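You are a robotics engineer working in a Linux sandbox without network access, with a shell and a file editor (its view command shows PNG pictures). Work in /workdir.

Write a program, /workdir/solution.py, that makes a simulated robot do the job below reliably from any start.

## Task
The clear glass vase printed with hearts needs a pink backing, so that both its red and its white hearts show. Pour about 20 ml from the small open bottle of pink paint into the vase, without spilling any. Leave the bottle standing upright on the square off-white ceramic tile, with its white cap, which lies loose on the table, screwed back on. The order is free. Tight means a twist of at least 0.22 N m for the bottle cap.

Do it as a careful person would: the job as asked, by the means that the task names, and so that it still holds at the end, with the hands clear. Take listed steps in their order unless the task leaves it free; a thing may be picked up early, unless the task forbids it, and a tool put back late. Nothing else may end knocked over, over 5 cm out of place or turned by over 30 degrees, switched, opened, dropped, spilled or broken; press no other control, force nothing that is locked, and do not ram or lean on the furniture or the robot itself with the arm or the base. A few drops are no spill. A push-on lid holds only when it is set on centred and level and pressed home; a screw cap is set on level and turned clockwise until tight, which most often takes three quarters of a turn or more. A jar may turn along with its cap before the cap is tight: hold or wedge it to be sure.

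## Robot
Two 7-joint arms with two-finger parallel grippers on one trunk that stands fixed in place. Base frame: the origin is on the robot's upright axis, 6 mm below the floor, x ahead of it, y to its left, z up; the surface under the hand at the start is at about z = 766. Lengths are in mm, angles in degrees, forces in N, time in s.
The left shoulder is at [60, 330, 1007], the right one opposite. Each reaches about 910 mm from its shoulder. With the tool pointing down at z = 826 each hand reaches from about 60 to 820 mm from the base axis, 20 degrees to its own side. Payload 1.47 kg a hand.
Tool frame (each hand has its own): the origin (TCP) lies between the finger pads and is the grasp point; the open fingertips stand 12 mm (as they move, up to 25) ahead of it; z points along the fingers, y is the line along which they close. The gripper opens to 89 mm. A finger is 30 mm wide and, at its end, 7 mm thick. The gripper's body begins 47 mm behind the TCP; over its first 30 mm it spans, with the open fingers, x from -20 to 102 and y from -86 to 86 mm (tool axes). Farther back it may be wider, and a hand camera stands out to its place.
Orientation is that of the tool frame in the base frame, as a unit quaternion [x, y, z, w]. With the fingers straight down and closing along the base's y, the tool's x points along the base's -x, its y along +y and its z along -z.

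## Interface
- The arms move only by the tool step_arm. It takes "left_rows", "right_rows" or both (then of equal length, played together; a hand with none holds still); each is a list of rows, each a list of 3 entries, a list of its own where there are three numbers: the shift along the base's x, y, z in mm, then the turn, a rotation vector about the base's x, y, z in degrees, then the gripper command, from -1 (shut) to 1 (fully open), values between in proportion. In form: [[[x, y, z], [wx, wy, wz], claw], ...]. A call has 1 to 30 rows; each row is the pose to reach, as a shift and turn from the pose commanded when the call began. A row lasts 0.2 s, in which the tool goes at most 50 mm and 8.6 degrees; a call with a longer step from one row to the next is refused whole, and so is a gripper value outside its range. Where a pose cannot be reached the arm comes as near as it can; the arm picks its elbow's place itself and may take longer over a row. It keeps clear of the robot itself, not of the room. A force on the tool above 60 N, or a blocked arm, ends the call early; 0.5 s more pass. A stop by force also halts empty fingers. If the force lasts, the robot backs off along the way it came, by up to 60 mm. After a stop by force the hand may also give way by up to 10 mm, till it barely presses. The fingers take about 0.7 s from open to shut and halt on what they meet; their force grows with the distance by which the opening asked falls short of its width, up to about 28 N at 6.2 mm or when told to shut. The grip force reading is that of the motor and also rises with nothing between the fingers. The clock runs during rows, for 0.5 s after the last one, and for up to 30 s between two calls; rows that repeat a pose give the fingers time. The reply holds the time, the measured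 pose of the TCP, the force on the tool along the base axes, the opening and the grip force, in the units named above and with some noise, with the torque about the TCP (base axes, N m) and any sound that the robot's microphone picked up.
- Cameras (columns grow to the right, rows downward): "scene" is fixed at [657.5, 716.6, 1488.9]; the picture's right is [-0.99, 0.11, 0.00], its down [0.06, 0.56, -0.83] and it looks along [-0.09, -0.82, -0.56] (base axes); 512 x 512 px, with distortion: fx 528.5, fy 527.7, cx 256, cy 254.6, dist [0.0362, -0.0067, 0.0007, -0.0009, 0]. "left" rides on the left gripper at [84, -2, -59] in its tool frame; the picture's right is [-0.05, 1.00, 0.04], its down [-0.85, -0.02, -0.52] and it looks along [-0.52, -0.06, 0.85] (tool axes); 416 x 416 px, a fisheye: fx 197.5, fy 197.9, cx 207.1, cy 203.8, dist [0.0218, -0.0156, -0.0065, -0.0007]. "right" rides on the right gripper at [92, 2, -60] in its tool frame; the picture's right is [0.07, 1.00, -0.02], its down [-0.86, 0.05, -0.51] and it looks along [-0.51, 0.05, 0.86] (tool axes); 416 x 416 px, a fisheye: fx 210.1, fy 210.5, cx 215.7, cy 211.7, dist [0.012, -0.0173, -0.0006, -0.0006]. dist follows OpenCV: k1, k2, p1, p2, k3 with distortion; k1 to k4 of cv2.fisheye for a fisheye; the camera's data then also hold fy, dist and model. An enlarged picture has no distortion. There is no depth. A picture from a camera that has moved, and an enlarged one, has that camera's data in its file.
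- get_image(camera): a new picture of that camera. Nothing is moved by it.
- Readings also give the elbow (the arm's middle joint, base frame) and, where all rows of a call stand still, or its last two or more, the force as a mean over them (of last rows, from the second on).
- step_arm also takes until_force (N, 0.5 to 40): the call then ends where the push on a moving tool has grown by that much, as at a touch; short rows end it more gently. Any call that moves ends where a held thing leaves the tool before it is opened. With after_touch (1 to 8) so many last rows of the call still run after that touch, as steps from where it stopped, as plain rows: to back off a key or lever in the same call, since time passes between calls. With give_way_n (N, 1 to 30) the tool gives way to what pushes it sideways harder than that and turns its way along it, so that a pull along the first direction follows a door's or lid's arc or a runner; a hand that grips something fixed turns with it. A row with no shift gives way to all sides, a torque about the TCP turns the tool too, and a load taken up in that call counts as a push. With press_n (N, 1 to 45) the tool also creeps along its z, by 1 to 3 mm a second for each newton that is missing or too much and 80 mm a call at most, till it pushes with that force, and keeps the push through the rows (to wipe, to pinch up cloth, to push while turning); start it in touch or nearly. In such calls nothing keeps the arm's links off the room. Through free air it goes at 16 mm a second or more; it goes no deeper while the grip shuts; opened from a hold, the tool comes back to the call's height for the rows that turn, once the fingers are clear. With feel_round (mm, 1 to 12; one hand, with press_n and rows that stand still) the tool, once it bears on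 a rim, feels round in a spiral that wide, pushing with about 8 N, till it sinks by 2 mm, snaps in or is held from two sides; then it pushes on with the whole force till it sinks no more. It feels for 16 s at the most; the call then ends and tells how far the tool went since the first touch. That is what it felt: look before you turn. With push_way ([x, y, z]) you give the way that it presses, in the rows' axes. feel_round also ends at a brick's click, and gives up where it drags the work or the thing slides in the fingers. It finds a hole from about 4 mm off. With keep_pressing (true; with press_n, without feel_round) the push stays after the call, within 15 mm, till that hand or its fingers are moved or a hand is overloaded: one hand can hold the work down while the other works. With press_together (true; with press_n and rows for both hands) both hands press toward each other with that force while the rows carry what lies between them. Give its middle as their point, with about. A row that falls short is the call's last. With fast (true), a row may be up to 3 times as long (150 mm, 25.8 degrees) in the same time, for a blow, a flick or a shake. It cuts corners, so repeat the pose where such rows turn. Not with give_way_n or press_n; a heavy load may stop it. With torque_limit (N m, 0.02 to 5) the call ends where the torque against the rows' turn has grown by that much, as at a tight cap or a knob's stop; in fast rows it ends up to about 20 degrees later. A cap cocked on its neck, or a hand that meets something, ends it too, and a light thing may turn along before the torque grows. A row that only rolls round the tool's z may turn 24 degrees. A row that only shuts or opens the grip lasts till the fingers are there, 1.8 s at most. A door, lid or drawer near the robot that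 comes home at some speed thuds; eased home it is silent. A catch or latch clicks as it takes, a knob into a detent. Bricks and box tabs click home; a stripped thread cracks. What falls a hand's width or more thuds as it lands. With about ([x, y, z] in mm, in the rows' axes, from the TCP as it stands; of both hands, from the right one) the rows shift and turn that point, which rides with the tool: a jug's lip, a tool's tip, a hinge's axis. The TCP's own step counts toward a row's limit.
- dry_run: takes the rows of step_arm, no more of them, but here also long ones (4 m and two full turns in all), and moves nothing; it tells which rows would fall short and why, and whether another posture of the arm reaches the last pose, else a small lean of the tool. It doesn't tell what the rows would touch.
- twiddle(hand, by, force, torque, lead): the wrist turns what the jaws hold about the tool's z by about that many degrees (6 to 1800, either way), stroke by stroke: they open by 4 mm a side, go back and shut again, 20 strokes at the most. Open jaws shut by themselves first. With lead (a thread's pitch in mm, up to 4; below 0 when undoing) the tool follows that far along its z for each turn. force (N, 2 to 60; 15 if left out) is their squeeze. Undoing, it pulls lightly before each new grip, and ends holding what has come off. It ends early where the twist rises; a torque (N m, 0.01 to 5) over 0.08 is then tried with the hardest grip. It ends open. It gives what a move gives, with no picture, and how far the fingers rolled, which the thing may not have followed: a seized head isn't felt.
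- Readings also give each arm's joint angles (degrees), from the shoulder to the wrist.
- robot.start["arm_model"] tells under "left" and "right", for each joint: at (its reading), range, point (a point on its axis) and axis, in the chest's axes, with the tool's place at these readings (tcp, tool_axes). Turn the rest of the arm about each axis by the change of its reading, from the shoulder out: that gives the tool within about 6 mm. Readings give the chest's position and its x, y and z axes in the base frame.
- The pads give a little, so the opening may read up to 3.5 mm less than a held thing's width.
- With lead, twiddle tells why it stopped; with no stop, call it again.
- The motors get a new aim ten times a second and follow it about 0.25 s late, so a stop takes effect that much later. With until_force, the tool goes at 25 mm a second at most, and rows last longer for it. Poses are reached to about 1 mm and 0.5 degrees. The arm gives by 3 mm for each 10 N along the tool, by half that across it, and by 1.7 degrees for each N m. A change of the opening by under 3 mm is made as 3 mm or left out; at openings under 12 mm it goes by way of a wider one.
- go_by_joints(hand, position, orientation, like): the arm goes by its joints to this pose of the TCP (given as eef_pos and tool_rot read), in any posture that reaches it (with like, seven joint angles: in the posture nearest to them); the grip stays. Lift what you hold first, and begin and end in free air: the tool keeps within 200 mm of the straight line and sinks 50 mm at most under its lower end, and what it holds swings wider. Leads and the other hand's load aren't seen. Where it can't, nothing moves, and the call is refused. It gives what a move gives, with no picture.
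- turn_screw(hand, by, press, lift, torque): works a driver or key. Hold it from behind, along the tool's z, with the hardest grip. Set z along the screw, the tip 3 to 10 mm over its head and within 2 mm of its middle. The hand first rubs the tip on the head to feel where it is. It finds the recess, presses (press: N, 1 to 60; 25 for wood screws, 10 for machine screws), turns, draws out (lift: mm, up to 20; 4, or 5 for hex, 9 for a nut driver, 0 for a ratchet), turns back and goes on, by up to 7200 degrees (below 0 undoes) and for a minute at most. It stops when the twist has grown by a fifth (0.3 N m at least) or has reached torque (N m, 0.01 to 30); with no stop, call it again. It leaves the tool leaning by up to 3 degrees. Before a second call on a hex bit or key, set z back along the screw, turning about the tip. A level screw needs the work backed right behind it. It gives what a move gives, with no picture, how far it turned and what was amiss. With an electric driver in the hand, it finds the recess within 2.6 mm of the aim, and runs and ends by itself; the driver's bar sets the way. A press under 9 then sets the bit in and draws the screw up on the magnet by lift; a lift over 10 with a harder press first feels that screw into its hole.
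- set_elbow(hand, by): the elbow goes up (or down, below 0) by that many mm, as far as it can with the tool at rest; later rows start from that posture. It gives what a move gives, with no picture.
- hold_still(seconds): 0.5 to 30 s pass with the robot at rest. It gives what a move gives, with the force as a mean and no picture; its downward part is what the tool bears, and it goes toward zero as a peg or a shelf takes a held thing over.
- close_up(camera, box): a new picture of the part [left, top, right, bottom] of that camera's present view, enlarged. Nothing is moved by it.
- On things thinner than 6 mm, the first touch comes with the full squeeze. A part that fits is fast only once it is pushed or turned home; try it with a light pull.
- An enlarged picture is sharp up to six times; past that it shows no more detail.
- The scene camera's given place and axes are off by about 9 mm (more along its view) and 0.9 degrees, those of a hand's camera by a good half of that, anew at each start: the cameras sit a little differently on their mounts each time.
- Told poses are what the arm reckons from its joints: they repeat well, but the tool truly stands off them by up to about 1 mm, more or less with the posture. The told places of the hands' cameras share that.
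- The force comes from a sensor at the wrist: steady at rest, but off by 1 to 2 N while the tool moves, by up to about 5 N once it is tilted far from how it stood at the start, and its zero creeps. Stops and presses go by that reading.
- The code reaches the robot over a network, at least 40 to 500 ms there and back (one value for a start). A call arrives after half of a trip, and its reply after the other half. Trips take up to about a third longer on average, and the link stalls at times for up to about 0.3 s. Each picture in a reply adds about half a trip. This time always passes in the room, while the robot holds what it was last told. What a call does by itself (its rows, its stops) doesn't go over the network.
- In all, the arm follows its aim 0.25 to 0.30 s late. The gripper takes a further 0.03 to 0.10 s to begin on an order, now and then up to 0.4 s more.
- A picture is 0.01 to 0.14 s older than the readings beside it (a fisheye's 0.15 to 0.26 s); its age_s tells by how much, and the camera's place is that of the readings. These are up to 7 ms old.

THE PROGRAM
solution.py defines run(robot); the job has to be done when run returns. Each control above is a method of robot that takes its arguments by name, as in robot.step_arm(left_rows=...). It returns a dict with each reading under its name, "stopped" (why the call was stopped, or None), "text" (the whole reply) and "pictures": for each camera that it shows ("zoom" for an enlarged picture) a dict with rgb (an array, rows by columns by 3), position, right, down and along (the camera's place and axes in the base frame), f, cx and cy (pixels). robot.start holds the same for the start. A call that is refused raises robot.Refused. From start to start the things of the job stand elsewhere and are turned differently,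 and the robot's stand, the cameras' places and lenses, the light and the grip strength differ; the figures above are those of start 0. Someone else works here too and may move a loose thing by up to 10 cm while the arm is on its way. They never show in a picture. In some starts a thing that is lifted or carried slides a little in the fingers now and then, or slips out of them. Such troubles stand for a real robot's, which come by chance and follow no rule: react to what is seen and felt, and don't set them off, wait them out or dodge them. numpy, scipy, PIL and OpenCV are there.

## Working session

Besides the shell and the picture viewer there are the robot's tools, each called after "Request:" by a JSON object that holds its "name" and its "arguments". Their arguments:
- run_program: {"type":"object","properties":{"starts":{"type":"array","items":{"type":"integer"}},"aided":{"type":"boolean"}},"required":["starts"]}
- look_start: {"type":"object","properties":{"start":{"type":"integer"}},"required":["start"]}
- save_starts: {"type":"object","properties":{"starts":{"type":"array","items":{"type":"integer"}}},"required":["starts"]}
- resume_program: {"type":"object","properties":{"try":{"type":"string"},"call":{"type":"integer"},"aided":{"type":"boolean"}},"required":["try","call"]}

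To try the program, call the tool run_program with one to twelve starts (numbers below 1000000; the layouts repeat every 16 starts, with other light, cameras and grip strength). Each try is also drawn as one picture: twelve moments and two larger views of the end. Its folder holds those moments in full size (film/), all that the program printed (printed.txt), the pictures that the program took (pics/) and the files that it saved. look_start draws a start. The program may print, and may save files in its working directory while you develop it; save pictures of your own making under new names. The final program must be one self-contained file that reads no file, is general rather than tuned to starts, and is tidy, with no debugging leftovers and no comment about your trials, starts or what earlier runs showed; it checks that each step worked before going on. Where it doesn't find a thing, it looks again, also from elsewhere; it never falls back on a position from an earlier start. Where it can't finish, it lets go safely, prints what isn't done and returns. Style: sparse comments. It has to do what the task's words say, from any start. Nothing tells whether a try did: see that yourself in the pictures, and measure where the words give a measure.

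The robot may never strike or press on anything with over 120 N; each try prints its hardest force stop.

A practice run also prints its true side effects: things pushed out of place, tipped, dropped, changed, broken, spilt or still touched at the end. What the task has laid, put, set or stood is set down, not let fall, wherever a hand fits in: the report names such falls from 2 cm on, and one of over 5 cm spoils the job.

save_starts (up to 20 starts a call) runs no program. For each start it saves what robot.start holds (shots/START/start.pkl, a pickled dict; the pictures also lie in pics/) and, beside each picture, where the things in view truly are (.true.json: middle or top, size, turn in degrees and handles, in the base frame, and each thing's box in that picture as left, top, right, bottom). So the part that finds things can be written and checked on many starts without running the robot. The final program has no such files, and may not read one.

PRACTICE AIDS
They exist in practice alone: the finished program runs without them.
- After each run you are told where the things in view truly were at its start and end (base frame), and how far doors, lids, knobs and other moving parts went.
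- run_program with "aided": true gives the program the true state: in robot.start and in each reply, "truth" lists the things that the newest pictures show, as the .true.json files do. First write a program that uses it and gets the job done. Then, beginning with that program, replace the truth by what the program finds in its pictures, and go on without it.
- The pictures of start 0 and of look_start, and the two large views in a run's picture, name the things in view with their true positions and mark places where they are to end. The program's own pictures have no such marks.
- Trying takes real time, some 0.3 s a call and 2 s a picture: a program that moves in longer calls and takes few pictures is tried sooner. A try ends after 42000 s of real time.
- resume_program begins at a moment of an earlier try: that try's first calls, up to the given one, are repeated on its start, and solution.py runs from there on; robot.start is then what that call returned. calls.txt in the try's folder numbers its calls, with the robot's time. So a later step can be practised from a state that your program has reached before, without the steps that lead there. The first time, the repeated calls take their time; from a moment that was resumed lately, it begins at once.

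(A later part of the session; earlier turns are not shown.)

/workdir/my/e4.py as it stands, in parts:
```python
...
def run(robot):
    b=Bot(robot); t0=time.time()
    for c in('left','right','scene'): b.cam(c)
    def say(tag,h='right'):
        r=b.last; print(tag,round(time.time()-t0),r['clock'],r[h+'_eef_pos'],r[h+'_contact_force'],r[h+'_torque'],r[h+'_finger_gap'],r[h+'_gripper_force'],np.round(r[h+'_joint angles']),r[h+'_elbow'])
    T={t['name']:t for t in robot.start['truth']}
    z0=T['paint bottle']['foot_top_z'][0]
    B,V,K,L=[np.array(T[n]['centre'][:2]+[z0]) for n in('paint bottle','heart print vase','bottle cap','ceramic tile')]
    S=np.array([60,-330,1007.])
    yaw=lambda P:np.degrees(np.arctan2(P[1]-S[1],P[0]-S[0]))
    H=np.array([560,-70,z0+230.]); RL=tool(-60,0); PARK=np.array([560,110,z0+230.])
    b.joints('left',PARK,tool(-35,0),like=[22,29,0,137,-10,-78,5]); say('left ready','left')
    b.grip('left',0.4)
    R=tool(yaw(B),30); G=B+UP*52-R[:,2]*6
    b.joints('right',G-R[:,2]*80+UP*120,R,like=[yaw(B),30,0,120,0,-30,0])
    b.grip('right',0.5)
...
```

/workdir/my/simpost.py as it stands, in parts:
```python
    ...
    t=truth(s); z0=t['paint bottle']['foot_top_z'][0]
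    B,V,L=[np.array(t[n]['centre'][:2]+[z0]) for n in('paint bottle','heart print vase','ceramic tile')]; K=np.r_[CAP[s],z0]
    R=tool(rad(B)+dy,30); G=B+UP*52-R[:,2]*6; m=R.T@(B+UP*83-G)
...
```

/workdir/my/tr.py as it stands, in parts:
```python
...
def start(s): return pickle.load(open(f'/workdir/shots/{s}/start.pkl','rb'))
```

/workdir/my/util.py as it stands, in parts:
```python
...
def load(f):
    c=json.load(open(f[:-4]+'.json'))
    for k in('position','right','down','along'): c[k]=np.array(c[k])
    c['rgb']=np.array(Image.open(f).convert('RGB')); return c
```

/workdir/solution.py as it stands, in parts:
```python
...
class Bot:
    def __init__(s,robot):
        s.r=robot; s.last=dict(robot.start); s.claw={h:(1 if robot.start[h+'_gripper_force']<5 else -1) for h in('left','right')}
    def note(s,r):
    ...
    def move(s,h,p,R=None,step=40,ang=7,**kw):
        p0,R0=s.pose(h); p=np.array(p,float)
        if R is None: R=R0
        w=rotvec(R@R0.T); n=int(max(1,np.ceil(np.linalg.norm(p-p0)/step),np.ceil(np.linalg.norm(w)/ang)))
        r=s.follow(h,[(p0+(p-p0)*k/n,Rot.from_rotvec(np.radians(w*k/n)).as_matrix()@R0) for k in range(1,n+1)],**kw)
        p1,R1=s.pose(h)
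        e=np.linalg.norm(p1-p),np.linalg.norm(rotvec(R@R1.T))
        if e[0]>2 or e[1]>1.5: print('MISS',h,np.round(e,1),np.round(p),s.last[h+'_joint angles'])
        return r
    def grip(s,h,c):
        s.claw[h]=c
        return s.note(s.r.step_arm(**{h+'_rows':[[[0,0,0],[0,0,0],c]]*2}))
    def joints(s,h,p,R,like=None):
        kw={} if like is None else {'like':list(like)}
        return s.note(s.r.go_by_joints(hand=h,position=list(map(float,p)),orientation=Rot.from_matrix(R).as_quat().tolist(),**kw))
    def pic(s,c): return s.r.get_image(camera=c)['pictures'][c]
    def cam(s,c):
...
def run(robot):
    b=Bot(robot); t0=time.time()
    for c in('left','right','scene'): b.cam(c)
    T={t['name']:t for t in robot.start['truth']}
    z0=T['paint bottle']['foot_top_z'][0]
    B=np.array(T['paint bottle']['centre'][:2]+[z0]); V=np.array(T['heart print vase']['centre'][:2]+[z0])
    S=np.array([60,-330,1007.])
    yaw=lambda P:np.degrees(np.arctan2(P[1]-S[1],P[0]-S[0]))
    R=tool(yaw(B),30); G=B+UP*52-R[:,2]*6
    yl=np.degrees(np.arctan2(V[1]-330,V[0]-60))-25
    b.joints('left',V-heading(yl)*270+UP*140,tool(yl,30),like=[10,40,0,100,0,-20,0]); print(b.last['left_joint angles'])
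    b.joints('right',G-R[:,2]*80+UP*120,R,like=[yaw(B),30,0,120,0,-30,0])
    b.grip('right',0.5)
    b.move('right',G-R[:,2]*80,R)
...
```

```bash
cd /workdir/my; cat > p1_geom.py <<'E'
"""Pour 20 ml of pink paint into the vase, cap the bottle and stand it on the tile."""
import cv2
import numpy as np
from scipy import ndimage
from scipy.optimize import brentq, least_squares
from scipy.spatial.transform import Rotation

UP = np.array([0.0, 0.0, 1.0])
LEVEL = np.eye(3)


class Trouble(Exception):
    """A step did not work."""


# ---------------------------------------------------------------- geometry

def norm(v):
    return np.linalg.norm(v, axis=-1)


def unit(v):
    v = np.asarray(v, float)
    return v / (norm(v)[..., None] + 1e-12)


def turn(degrees):
    return Rotation.from_rotvec(np.radians(degrees)).as_matrix()


def turn_of(matrix):
    return np.degrees(Rotation.from_matrix(matrix).as_rotvec())


def heading(degrees):
    a = np.radians(degrees)
    return np.stack([np.cos(a), np.sin(a), np.zeros_like(a)], -1)


def bearing(v):
    return np.degrees(np.arctan2(v[1], v[0]))


def lean(axis):
    return np.degrees(np.arccos(np.clip(axis[2], -1, 1)))


def tool(yaw, dip):
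    """Tool axes: fingers toward yaw and dip below level, closing level, camera on top."""
    c, s = np.cos(np.radians(dip)), np.sin(np.radians(dip))
    x, z = s * heading(yaw) + c * UP, c * heading(yaw) - s * UP
    return np.column_stack([x, np.cross(z, x), z])


def camera_axes(cam):
    return np.array([cam["right"], cam["down"], cam["along"]])


def project(cam, points):
    q = (np.asarray(points, float) - cam["position"]) @ camera_axes(cam).T
    if cam.get("model") == "fisheye":
        r = np.hypot(q[..., 0], q[..., 1]) + 1e-9
        t = np.arctan2(r, q[..., 2])
        k = t * np.polyval([*cam["dist"][::-1], 1], np.minimum(t, 1.4) ** 2) / r
        x, y = q[..., 0] * k, q[..., 1] * k
    else:
        depth = np.maximum(q[..., 2], 1.0)
        x, y = q[..., 0] / depth, q[..., 1] / depth
        if cam.get("model"):
            k1, k2, p1, p2, k3 = cam["dist"]
            r = np.minimum(x * x + y * y, 1.5)
            k = 1 + k1 * r + k2 * r ** 2 + k3 * r ** 3
            x, y = (x * k + 2 * p1 * x * y + p2 * (r + 2 * x * x),
                    y * k + 2 * p2 * x * y + p1 * (r + 2 * y * y))
    return np.stack([cam["f"] * x + cam["cx"], cam.get("fy", cam["f"]) * y + cam["cy"]], -1)
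E
cat > p3_arm.py <<'E'


# ---------------------------------------------------------------- arms

class Chain:
    """Kinematics of one arm."""

    def __init__(self, model, chest):
        self.at = np.array(model["at"])
        self.range = np.array(model["range"]).T
        self.points = np.array(model["point"]) + chest
        self.axes = unit(model["axis"])
        self.tcp = np.array(model["tcp"]) + chest
        self.tool = np.array(model["tool_axes"]).T
        self.shoulder = self.points[0]

    def forward(self, joints):
        R, shift, points = LEVEL, np.zeros(3), []
        for point, Q in zip(self.points, turn(self.axes * (joints - self.at)[:, None])):
            points.append(R @ point + shift)
            shift, R = shift + R @ (point - Q @ point), R @ Q
        return R @ self.tcp + shift, R @ self.tool, np.array(points)

    def posture(self, p, R, roll=0, seed=None):
        """Elbow-up joints for a pose, the forearm rolled by about roll, and by how much they miss."""
        def error(joints):
            p1, R1, _ = self.forward(joints)
            return np.r_[p1 - p, 5 * turn_of(R1 @ R.T), 0.03 * (joints[4] - roll), 0.01 * joints[2]]

        if seed is None:
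            seed = [self.axes[0, 2] * self.radial(p), 25, 0, 110, roll, 10, 0]
        fit = least_squares(error, seed, bounds=tuple(self.range), max_nfev=60)
        return fit.x, norm(fit.fun[:6])

    def radial(self, p):
        return bearing(p - self.shoulder)


class Hand:
    def __init__(self, robot, name, readings):
        self.robot, self.name, self.readings = robot, name, readings
        self.chain = Chain(robot.start["arm_model"][name], np.array(readings["chest position"]))
        self.claw = 1.0

    def read(self, key):
        return np.array(self.readings[f"{self.name}_{key}"], float)

    @property
    def p(self):
        return self.read("eef_pos")

    @property
    def R(self):
        return Rotation.from_quat(self.read("tool_rot")).as_matrix()

    @property
    def gap(self):
        return float(self.read("finger_gap"))

    def call(self, control, **arguments):
        reply = getattr(self.robot, control)(**arguments)
        self.readings.update(reply)
        return reply["stopped"] or ""

    def follow(self, poses, **options):
        """Go through the poses, one a row. Returns why the arm stopped early, or ''."""
        p0, R0 = self.p, self.R
        for i in range(0, len(poses), 20):
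            part = poses[i:i + 20]
            rows = [[(p - p0).tolist(), turn_of(R @ R0.T).tolist(), self.claw] for p, R in part]
            stopped = self.call("step_arm", **{self.name + "_rows": rows}, **options)
            if stopped:
                return stopped
            p0, R0 = part[-1]
        return ""

    def move(self, p, R=None, step=25, **options):
        p0, R0 = self.p, self.R
        twist = turn_of((R0 if R is None else R) @ R0.T)
        n = int(max(norm(p - p0) / step, norm(twist) / 7)) + 1
        return self.follow([(p0 + (p - p0) * t, turn(twist * t) @ R0)
                            for t in np.arange(1, n + 1) / n], **options)

    def swing(self, p, R, roll=0, seed=None):
        """Go through free air by the joints, into a known posture."""
        joints, _ = self.chain.posture(p, R, roll, seed)
        self.wanted = joints
        return self.call("go_by_joints", hand=self.name, position=p.tolist(),
                         orientation=Rotation.from_matrix(R).as_quat().tolist(), like=joints.tolist())

    def open_to(self, gap):
        self.claw = float(np.clip(gap / 44.4 - 1, -1, 1))
        return self.follow([(self.p, self.R)] * 2)
E
cat > e6.py <<'E'

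import pickle,time
def run(robot):
    rd=dict(robot.start); t0=time.time()
    Rt,Lf=Hand(robot,'right',rd),Hand(robot,'left',rd); H={'right':Rt,'left':Lf}
    ref={c:(h.p,h.R) for c,h in H.items()}
    T={t['name']:t for t in robot.start['truth']}; log=[]
    def keep(tag,c,r,k):
        for t in r['truth']:
            if t['name'] in T and t['name'] in N and norm(np.subtract(t['centre'],T[t['name']]['centre']))>5 and t['foot_top_z'][0]<z0+8: print('MOVED',tag,T[t['name']]['centre'],t)
            T[t['name']]=t
        log.append(dict(tag=tag,cam=c,pic=r['pictures'][k],hands={n:(h.p,h.R,h.gap) for n,h in H.items()},truth={n:T.get(n) for n in N}))
    def pic(tag,c): keep(tag,c,robot.get_image(camera=c),c)
    def zoom(tag,c,P,half):
        d=dict(robot.start['pictures'][c])
        if c in H:
            D=H[c].R@ref[c][1].T; d['position']=H[c].p+D@(d['position']-ref[c][0])
            for k in('right','down','along'): d[k]=D@d[k]
        u=project(d,P); k=d['f']*half/norm(P-d['position']); n=d['rgb'].shape[0]; k=min(k,n/2-1); u=np.clip(u,k,n-k)
        keep(tag,c,robot.close_up(camera=c,box=[int(round(v)) for v in(u[0]-k,u[1]-k,u[0]+k,u[1]+k)]),'zoom')
    N=('paint bottle','heart print vase','bottle cap','ceramic tile')
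    z0=T[N[0]]['foot_top_z'][0]
    at=lambda i:np.array(T[N[i]]['centre'][:2]+[z0])
    def ck(tag,s):
        if s and 'as much as was asked' not in s: print('STOP',tag,s[:90],Rt.p,Rt.gap,Lf.gap); raise Trouble
    def sw(tag,h,*a,**k):
        ck(tag,h.swing(*a,**k)); q=h.read('joint angles')
        if abs(q-h.wanted).max()>8: print('POSTURE',tag,np.round(q),np.round(h.wanted))
    try:
        for i,(z,hf) in enumerate(((42,70),(73,125),(12,45),(6,135))):
            if N[i] in T: zoom('s%d'%i,'scene',at(i)+UP*z,hf)
        for h,p in((Lf,np.array([700,160,1100.])),(Rt,np.array([700,-120,1100.]))):
            sw('survey',h,p,tool(h.chain.radial(p),45))
        for h in(Lf,Rt):
            pic('survey',h.name)
            for y in(-47,47): zoom('finger',h.name,h.p+h.R@[0,y,-3],32)
            zoom('survey_vase',h.name,at(1)+UP*73,110)
        pic('survey','scene')
        V=at(1); yl=Lf.chain.radial(V)-15; d=max(270,norm((V-Lf.chain.shoulder)[:2])-820)
        sw('watch',Lf,V-heading(yl)*d+UP*170,tool(yl,45),roll=0)
        zoom('watch_vase','left',V+UP*73,110)
        B=at(0); R=tool(Rt.chain.radial(B)-12,30); grip=lambda:at(0)+UP*52-R[:,2]*6
        Rt.open_to(66)
        sw('over',Rt,grip()+UP*170,R,roll=40)
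        pic('b_high','right'); zoom('b_high_z','right',at(0)+UP*50,55)
        ck('b',Rt.move(grip()+UP*170,R)); ck('b',Rt.move(grip()+UP*70,R)); zoom('b_mid','right',at(0)+UP*65,35)
        ck('b',Rt.move(grip()+UP*70,R)); ck('b',Rt.move(grip(),R,step=12)); zoom('b_low','right',at(0)+UP*75,22)
        ck('shut',Rt.open_to(0)); m=Rt.R.T@(at(0)+UP*83-Rt.p); mouth=lambda:Rt.p+Rt.R@m
        print('grip',Rt.gap,Rt.read('gripper_force'))
        zoom('b_held','right',mouth(),18)
        ck('lift1',Rt.move(Rt.p+UP*15,R,step=5))
        ck('lift2',Rt.move(Rt.p+UP*165,R,step=20)); zoom('b_held','right',mouth(),18)
        R=tool(Rt.chain.radial(V)-12,30); off=max(0,norm((V-Rt.chain.shoulder)[:2])-870)
        sw('hover',Rt,V-heading(Rt.chain.radial(V))*off+UP*260-R@m,R,roll=40)
        zoom('b_held','right',mouth(),18); zoom('hover_vase','right',V+UP*146,70); zoom('hover_bottle','left',mouth()-UP*40,65); zoom('hover_vase','left',V+UP*73,110); pic('hover','scene')
        F=np.array([575,-60,z0+200.]); R=tool(28,30); RL=tool(-62,0); hold=F+UP*11-RL[:,2]*6
        PARK=np.array([600,130,z0+230.])
        sw('park',Lf,PARK,tool(-45,0),roll=0,seed=[-45,90,85,140,0,-45,-90]); Lf.open_to(62)
        sw('hand',Rt,F+UP*83-R@m,R)
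        ck('l',Lf.move(hold-RL[:,2]*75,RL)); zoom('hand_side','left',F+UP*40,55); zoom('b_held','right',mouth(),18)
        ck('l',Lf.move(hold,RL,step=15)); ck('lshut',Lf.open_to(0)); print('both',Lf.gap,Lf.read('contact_force'),Rt.read('contact_force'),np.round(Lf.read('joint angles')))
        ck('ropen',Rt.open_to(58)); ck('r',Rt.move(Rt.p+UP*75,R))
        ml=Lf.R.T@(F+UP*83-Lf.p); lm=lambda:Lf.p+Lf.R@ml
        zoom('l_held','left',lm()-UP*20,34)
        ck('l',Lf.move(PARK,tool(-45,0)))
        pic('parked','scene')
        if N[2] not in T: 
            sw('capv',Rt,np.array([540,-160,z0+260]),tool(20,90)); pic('c_find','right')
        K=at(2); y=Rt.chain.radial(K); R=tool(y,90)
        sw('capv',Rt,K+heading(y)*50+UP*190,R); pic('c_high','right'); zoom('c_high_z','right',at(2)+UP*12,45)
        ck('c',Rt.move(at(2)+UP*65,R)); zoom('c_mid','right',at(2)+UP*12,30)
        ck('c',Rt.move(at(2)+UP*65,R)); ck('c',Rt.move(at(2)+UP*29,R,step=10)); ck('cshut',Rt.open_to(0)); cp=lambda:Rt.p+Rt.R[:,2]*17
        zoom('c_held','right',cp(),26)
        ck('clift1',Rt.move(Rt.p+UP*60,R,step=10)); ck('clift2',Rt.move(K+heading(y)*50+UP*190,R))
        R=tool(28,90); sw('scr',Rt,F+UP*(83+29+25),R)
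        ck('l',Lf.move(hold,RL)); ck('l',Lf.move(hold,RL))
        zoom('c_held','right',cp(),26); zoom('mouth','right',lm()-UP*10,32); zoom('l_held','left',lm()-UP*20,34)
        c,b=np.array(T[N[2]]['centre']),np.array(T[N[0]]['centre']); print('cap-bottle',c-b,T[N[2]]['tilt'],T[N[0]]['tilt'],c-Rt.p,b-F)
        ck('r',Rt.move(Rt.p+(b-c)*[1,1,0]-UP*20,R,step=8)); ck('touch',Rt.move(Rt.p-UP*22,R,step=2,until_force=4)); print('touch',Rt.p-F)
        s=Rt.call('twiddle',hand='right',by=900,force=25,torque=0.28,lead=2.5)
        print(s,rd['text'].split('fingers rolled')[-1].split('stopped')[0].replace('\n',' '),Rt.p-F)
        zoom('capped','left',lm()-UP*12,36); zoom('capped','right',lm(),32)
        c,b=np.array(T[N[2]]['centre']),np.array(T[N[0]]['centre']); print('cap-bottle',c-b,T[N[2]]['tilt'],T[N[0]]['tilt'],b-F)
        Rt.open_to(50); ck('r',Rt.move(c+UP*17,R)); R=tool(28,65); ck('r',Rt.move(c+UP*14-heading(28)*6,R)); ck('shut',Rt.open_to(0)); ck('lopen',Lf.open_to(62))
        ck('l',Lf.move(hold-RL[:,2]*70,RL)); ck('l',Lf.move(np.array([600,300,z0+300]),tool(-25,20)))
        zoom('top_held','right',cp(),32)
        L=at(3); y=Rt.chain.radial(L); R=tool(y,65)
        sw('tile',Rt,L+UP*290,R); pic('tile_high','right'); L=at(3)
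        ck('t',Rt.move(L+UP*290,R)); ck('t',Rt.move(L+UP*125,R)); pic('tile_low','right')
        ck('t',Rt.move(L+UP*90,R,step=3,until_force=4)); print('set',Rt.p-L); Rt.open_to(60); ck('t',Rt.move(L+UP*260,R)); pic('end','right'); pic('end','scene')
    except (Trouble,robot.Refused) as e:
        print('ENDED',e); pic('fail','scene'); pic('fail','right'); print([(T[n]['centre'],T[n]['tilt']) for n in N if n in T])
    print('real',round(time.time()-t0))
    pickle.dump((robot.start,log),open('log.pkl','wb'))
E
cat p1_geom.py p3_arm.py e6.py > ../solution.py
```

```text
(no output)
```

Request:
{"name": "run_program", "arguments": {"starts": [100,105], "aided": true}}

```text
start 100: the program ran to its end; ended at 142 s after 91 calls; force stops 0; side effects: none; picture: runs/010_start100/film.png
truly, at the start (base frame, mm): paint bottle middle [794.0, -160.0, 795.0], turned -93.0 degrees; heart print vase middle [903.0, -166.0, 826.0], turned 160.0 degrees; ceramic tile middle [549.0, 164.0, 757.0], turned 7.0 degrees; bottle cap middle [487.0, -102.0, 766.0], turned -56.0 degrees; string art plaque middle [663.0, -343.0, 915.0], turned 177.0 degrees
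truly, at the end (base frame, mm): paint bottle middle [554.0, 174.0, 801.0], turned -47.0 degrees; heart print vase middle [903.0, -166.0, 826.0], turned 160.0 degrees; ceramic tile middle [549.0, 165.0, 757.0], turned 7.0 degrees; bottle cap middle [554.0, 174.0, 843.0], turned 76.0 degrees; teaspoon middle [643.0, 326.0, 761.0], turned 1.0 degrees; gem bowl middle [753.0, 217.0, 793.0], turned -58.0 degrees; white paper sheet middle [665.0, 468.0, 754.0], its own corners [[516.0, 563.0, 754.0], [536.0, 348.0, 754.0], [814.0, 373.0, 754.0], [794.0, 588.0, 754.0]], 100% lying open; paint dish middle [889.0, 392.0, 767.0], turned -32.0 degrees; LED tea light middle [923.0, 250.0, 771.0], turned -63.0 degrees; sponge middle [593.0, 641.0, 770.0]
truly, parts that move: butterfly box flap turns from 0 (shut) to 95 (open) degrees: -0 at the start, -0 to -0 on the way, -0 at the end; butterfly box lid turns from 0 (shut) to 115 (open) degrees: -0 at the start, -0 to -0 on the way, -0 at the end; bead case lid turns from 0 (shut) to 130 (open) degrees: -0 at the start, -0 to -0 on the way, -0 at the end; rose print box flap turns from 0 (shut) to 95 (open) degrees: 0 at the start, 0 to 0 on the way, 0 at the end; rose print box lid turns from 0 (shut) to 115 (open) degrees: -0 at the start, -0 to -0 on the way, -0 at the end
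grip 32.4 27.8
both 32.4 [ 0.  -0.5  0.5] [-0.3  1.8 -1. ] [-39.  95.  85. 130.  -9. -29. -87.]
MOVED parked [1072.0, -309.0, 940.0] {'name': 'bottle cap', 'centre': [487.0, -102.0, 766.0], 'size': [27.0, 27.0, 24.0], 'yaw': -56.0, 'tilt': 0, 'foot_top_z': [754.0, 778.0]}
cap-bottle [ 1. -2. 81.] 0 0 [ -0.3   0.5 -17. ] [-1.  2. 39.]
touch [ -0.8   1.9 107.8]
the twist at the wrist rose to the torque asked for : 604.0 strokes: 6  [ -0.5   2.9 104.7]
cap-bottle [ 0.  0. 42.] 0 0 [-1.  4. 37.]
set [  0.7   0.3 120.9]
MOVED end [554.0, 172.0, 806.0] {'name': 'paint bottle', 'centre': [554.0, 174.0, 801.0], 'size': [33.0, 33.0, 83.0], 'yaw': -47.0, 'tilt': 0, 'foot_top_z': [760.0, 843.0]}
real 194

start 105: the program ran to its end; ended at 15 s after 20 calls; force stops 0; side effects: none; picture: runs/010_start105/film.png
truly, at the start (base frame, mm): paint bottle middle [715.0, 37.0, 811.0], turned -62.0 degrees; heart print vase middle [902.0, -82.0, 842.0], turned 86.0 degrees; ceramic tile middle [523.0, 122.0, 773.0], turned -80.0 degrees
truly, at the end (base frame, mm): paint bottle middle [715.0, 37.0, 811.0], turned -62.0 degrees; heart print vase middle [902.0, -82.0, 842.0], turned 86.0 degrees; ceramic tile middle [523.0, 122.0, 773.0], turned -80.0 degrees; gem bowl middle [781.0, 265.0, 809.0], turned -77.0 degrees; string art plaque middle [679.0, -291.0, 923.0], turned 180.0 degrees; butterfly box flap middle [699.0, -244.0, 826.0], turned to -0.0 degrees (shut 0.0, open 95.0); butterfly box lid middle [708.0, -318.0, 855.0], turned to -0.0 degrees (shut 0.0, open 115.0); bottle cap middle [502.0, -98.0, 782.0], turned -44.0 degrees; teaspoon middle [578.0, 353.0, 777.0], turned 3.0 degrees; round bead case middle [862.0, -336.0, 909.0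], turned -83.0 degrees; LED tea light middle [924.0, 280.0, 787.0], turned -136.0 degrees; paint brush middle [718.0, -206.0, 774.0], turned 1.0 degrees; bead case lid middle [865.0, -360.0, 928.0], turned to -0.0 degrees (shut 0.0, open 130.0); LED tea light middle [874.0, 337.0, 787.0], turned -32.0 degrees; butterfly box middle [708.0, -316.0, 812.0], turned -173.0 degrees; wild flower box lid middle [974.0, -320.0, 949.0], turned -173.0 degrees
truly, parts that move: butterfly box flap turns from 0 (shut) to 95 (open) degrees: -0 at the start, -0 to -0 on the way, -0 at the end; butterfly box lid turns from 0 (shut) to 115 (open) degrees: -0 at the start, -0 to -0 on the way, -0 at the end; bead case lid turns from 0 (shut) to 130 (open) degrees: -0 at the start, -0 to -0 on the way, -0 at the end
ENDED it found no way there; nothing moved
[([715.0, 37.0, 811.0], 0), ([902.0, -82.0, 842.0], 0), ([502.0, -98.0, 782.0], 0), ([523.0, 122.0, 773.0], 0)]
real 21
```

```bash
cd /workdir/my; tail -3 ../runs/010_start105/calls.txt; cat > inhand.py <<'E'
import pickle,sys,numpy as np
np.set_printoptions(precision=0,suppress=True,linewidth=170)
st,log=pickle.load(open(f'/workdir/runs/{sys.argv[1]}/log.pkl','rb'))
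last=None
for e in log:
    s=''
    for n in('paint bottle','bottle cap'):
        t=e['truth'][n]
        if t:
            for h,(p,R,g) in e['hands'].items():
                d=np.array(t['centre'])-p
                if np.linalg.norm(d)<85 and g<36: s+=f" {n[-6:]} in {h} world {d} tool {R.T@d} tilt {t['tilt']} gap {g};"
    if s: print(e['tag'],s)
E
python3 inhand.py 010_start100
```

```text
17 14.3 s step_arm
18 14.7 s get_image
19 15.0 s get_image
b_held  bottle in right world [  6.   0. -14.] tool [-9.  0. 12.] tilt 0 gap 32.4;
b_held  bottle in right world [  6.   1. -14.] tool [-9. -1. 12.] tilt 0 gap 32.4;
hand_side  bottle in right world [  5.   3. -14.] tool [-10.  -0.  12.] tilt 1 gap 32.4;
b_held  bottle in right world [  5.   3. -14.] tool [-10.  -0.  12.] tilt 1 gap 32.4;
l_held  bottle in left world [ 3. -6. 30.] tool [30.  0.  6.] tilt 0 gap 32.4;
parked  bottle in left world [ 3. -3. 29.] tool [29.  0.  5.] tilt 0 gap 32.4;
c_high  bottle in left world [ 3. -3. 29.] tool [29. -0.  4.] tilt 0 gap 32.4;
c_high_z  bottle in left world [ 3. -3. 29.] tool [29. -0.  4.] tilt 0 gap 32.4;
c_mid  bottle in left world [ 3. -4. 29.] tool [29.  1.  5.] tilt 0 gap 32.4;
c_held  bottle in left world [ 3. -3. 29.] tool [29.  0.  4.] tilt 0 gap 32.4; le cap in right world [ -0.   0. -17.] tool [ 0. -0. 17.] tilt 0 gap 26.8;
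c_held  bottle in left world [ 2. -4. 28.] tool [28.  0.  4.] tilt 0 gap 32.4; le cap in right world [ -0.   0. -17.] tool [ 0. -1. 17.] tilt 0 gap 26.8;
mouth  bottle in left world [ 2. -4. 28.] tool [28.  0.  4.] tilt 0 gap 32.4; le cap in right world [ -0.   0. -17.] tool [ 0. -1. 17.] tilt 0 gap 26.8;
l_held  bottle in left world [ 2. -4. 28.] tool [28.  0.  4.] tilt 0 gap 32.4; le cap in right world [ -0.   0. -17.] tool [ 0. -1. 17.] tilt 0 gap 26.8;
capped  bottle in left world [ 2. -2. 28.] tool [28. -1.  2.] tilt 0 gap 32.4; le cap in left world [ 2. -2. 70.] tool [70. -1.  2.] tilt 0 gap 32.4;
capped  bottle in left world [ 2. -2. 28.] tool [28. -1.  2.] tilt 0 gap 32.4; le cap in left world [ 2. -2. 70.] tool [70. -1.  2.] tilt 0 gap 32.4;
top_held  bottle in right world [  4.   4. -56.] tool [-19.  -1.  53.] tilt 0 gap 26.8; le cap in right world [  5.   4. -15.] tool [-0. -1. 16.] tilt 0 gap 26.8;
tile_high  bottle in right world [  4.   9. -72.] tool [-22.  -3.  70.] tilt 4 gap 26.8; le cap in right world [  3.   6. -32.] tool [-8. -2. 31.] tilt 4 gap 26.8;
tile_low  bottle in right world [  4.   8. -74.] tool [-23.  -2.  70.] tilt 4 gap 26.8; le cap in right world [  4.   5. -32.] tool [-7. -0. 31.] tilt 4 gap 26.8;
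```

```bash
cd /workdir/my; python3 - <<'E'
s=open('e6.py').read()
s=s.replace("T={t['name']:t for t in robot.start['truth']}","ok=lambda t:not(t['name'] in('bottle cap','paint bottle') and t['centre'][0]>940)\n    T={t['name']:t for t in robot.start['truth'] if ok(t)}")
s=s.replace("for t in r['truth']:","for t in filter(ok,r['truth']):")
a=s.index("        V=at(1); yl="); b=s.index("        B=at(0); R=")
blk=s[a:b]
s=s[:a]+"        V=at(1); sw('aside',Lf,np.array([640,330,1100.]),tool(0,45))\n"+s[b:]
s=s.replace("        zoom('b_held','right',mouth(),18); zoom('hover_vase'","""        V=at(1); yl=Rt.chain.radial(V)-12-62; P=V-heading(yl)*270+UP*170
        while norm((P-Lf.chain.shoulder)[:2])>830: P=P-heading(yl)*10
        sw('watch',Lf,P,tool(Lf.chain.radial(P)-10,50),roll=0)
        zoom('b_held','right',mouth(),18); zoom('hover_vase'""")
s=s.replace("at(0)+UP*52-R[:,2]*6","at(0)+UP*52")
s=s.replace("hold=F+UP*11-RL[:,2]*6","hold=F+UP*9-RL[:,2]*5")
s=s.replace("ck('r',Rt.move(c+UP*14-heading(28)*6,R))","ck('r',Rt.move(c+UP*14,R)); ck('r',Rt.move(b+UP*21,R,step=12))")
s=s.replace("L+UP*125","L+UP*95").replace("L+UP*90,","L+UP*55,").replace("L+UP*290","L+UP*260").replace("zoom('top_held','right',cp(),32)","zoom('top_held','right',Rt.p+UP*10,32)")
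s=s.replace("    print('real'","""    prev={}
    for e in log:
        for n in (N[0],N[2]):
            for h,(p,R,g) in e['hands'].items():
                t=e['truth'][n]
                if t and 20<g<36 and norm(t['centre']-p)<85:
                    d=R.T@(t['centre']-p); k=(n,h)
                    if k in prev and norm(prev[k]-d)>4: print('SLID',e['tag'],k,np.round(R@(d-prev[k])),t['tilt'])
                    prev[k]=d
                else: prev.pop((n,h),None)
    print('real'""")
s=s.replace("print('grip',","0 and print('grip',").replace("print('both',","0 and print('both',")
s=s.replace("and t['foot_top_z'][0]<z0+8: print('MOVED',tag,T[t['name']]['centre'],t)","and t['foot_top_z'][0]<z0+4: print('MOVED',tag,t['name'],T[t['name']]['centre'],t['centre'],t['tilt'])")
open('e6.py','w').write(s)
E
cat p1_geom.py p3_arm.py e6.py > ../solution.py
```

```text
(no output)
```

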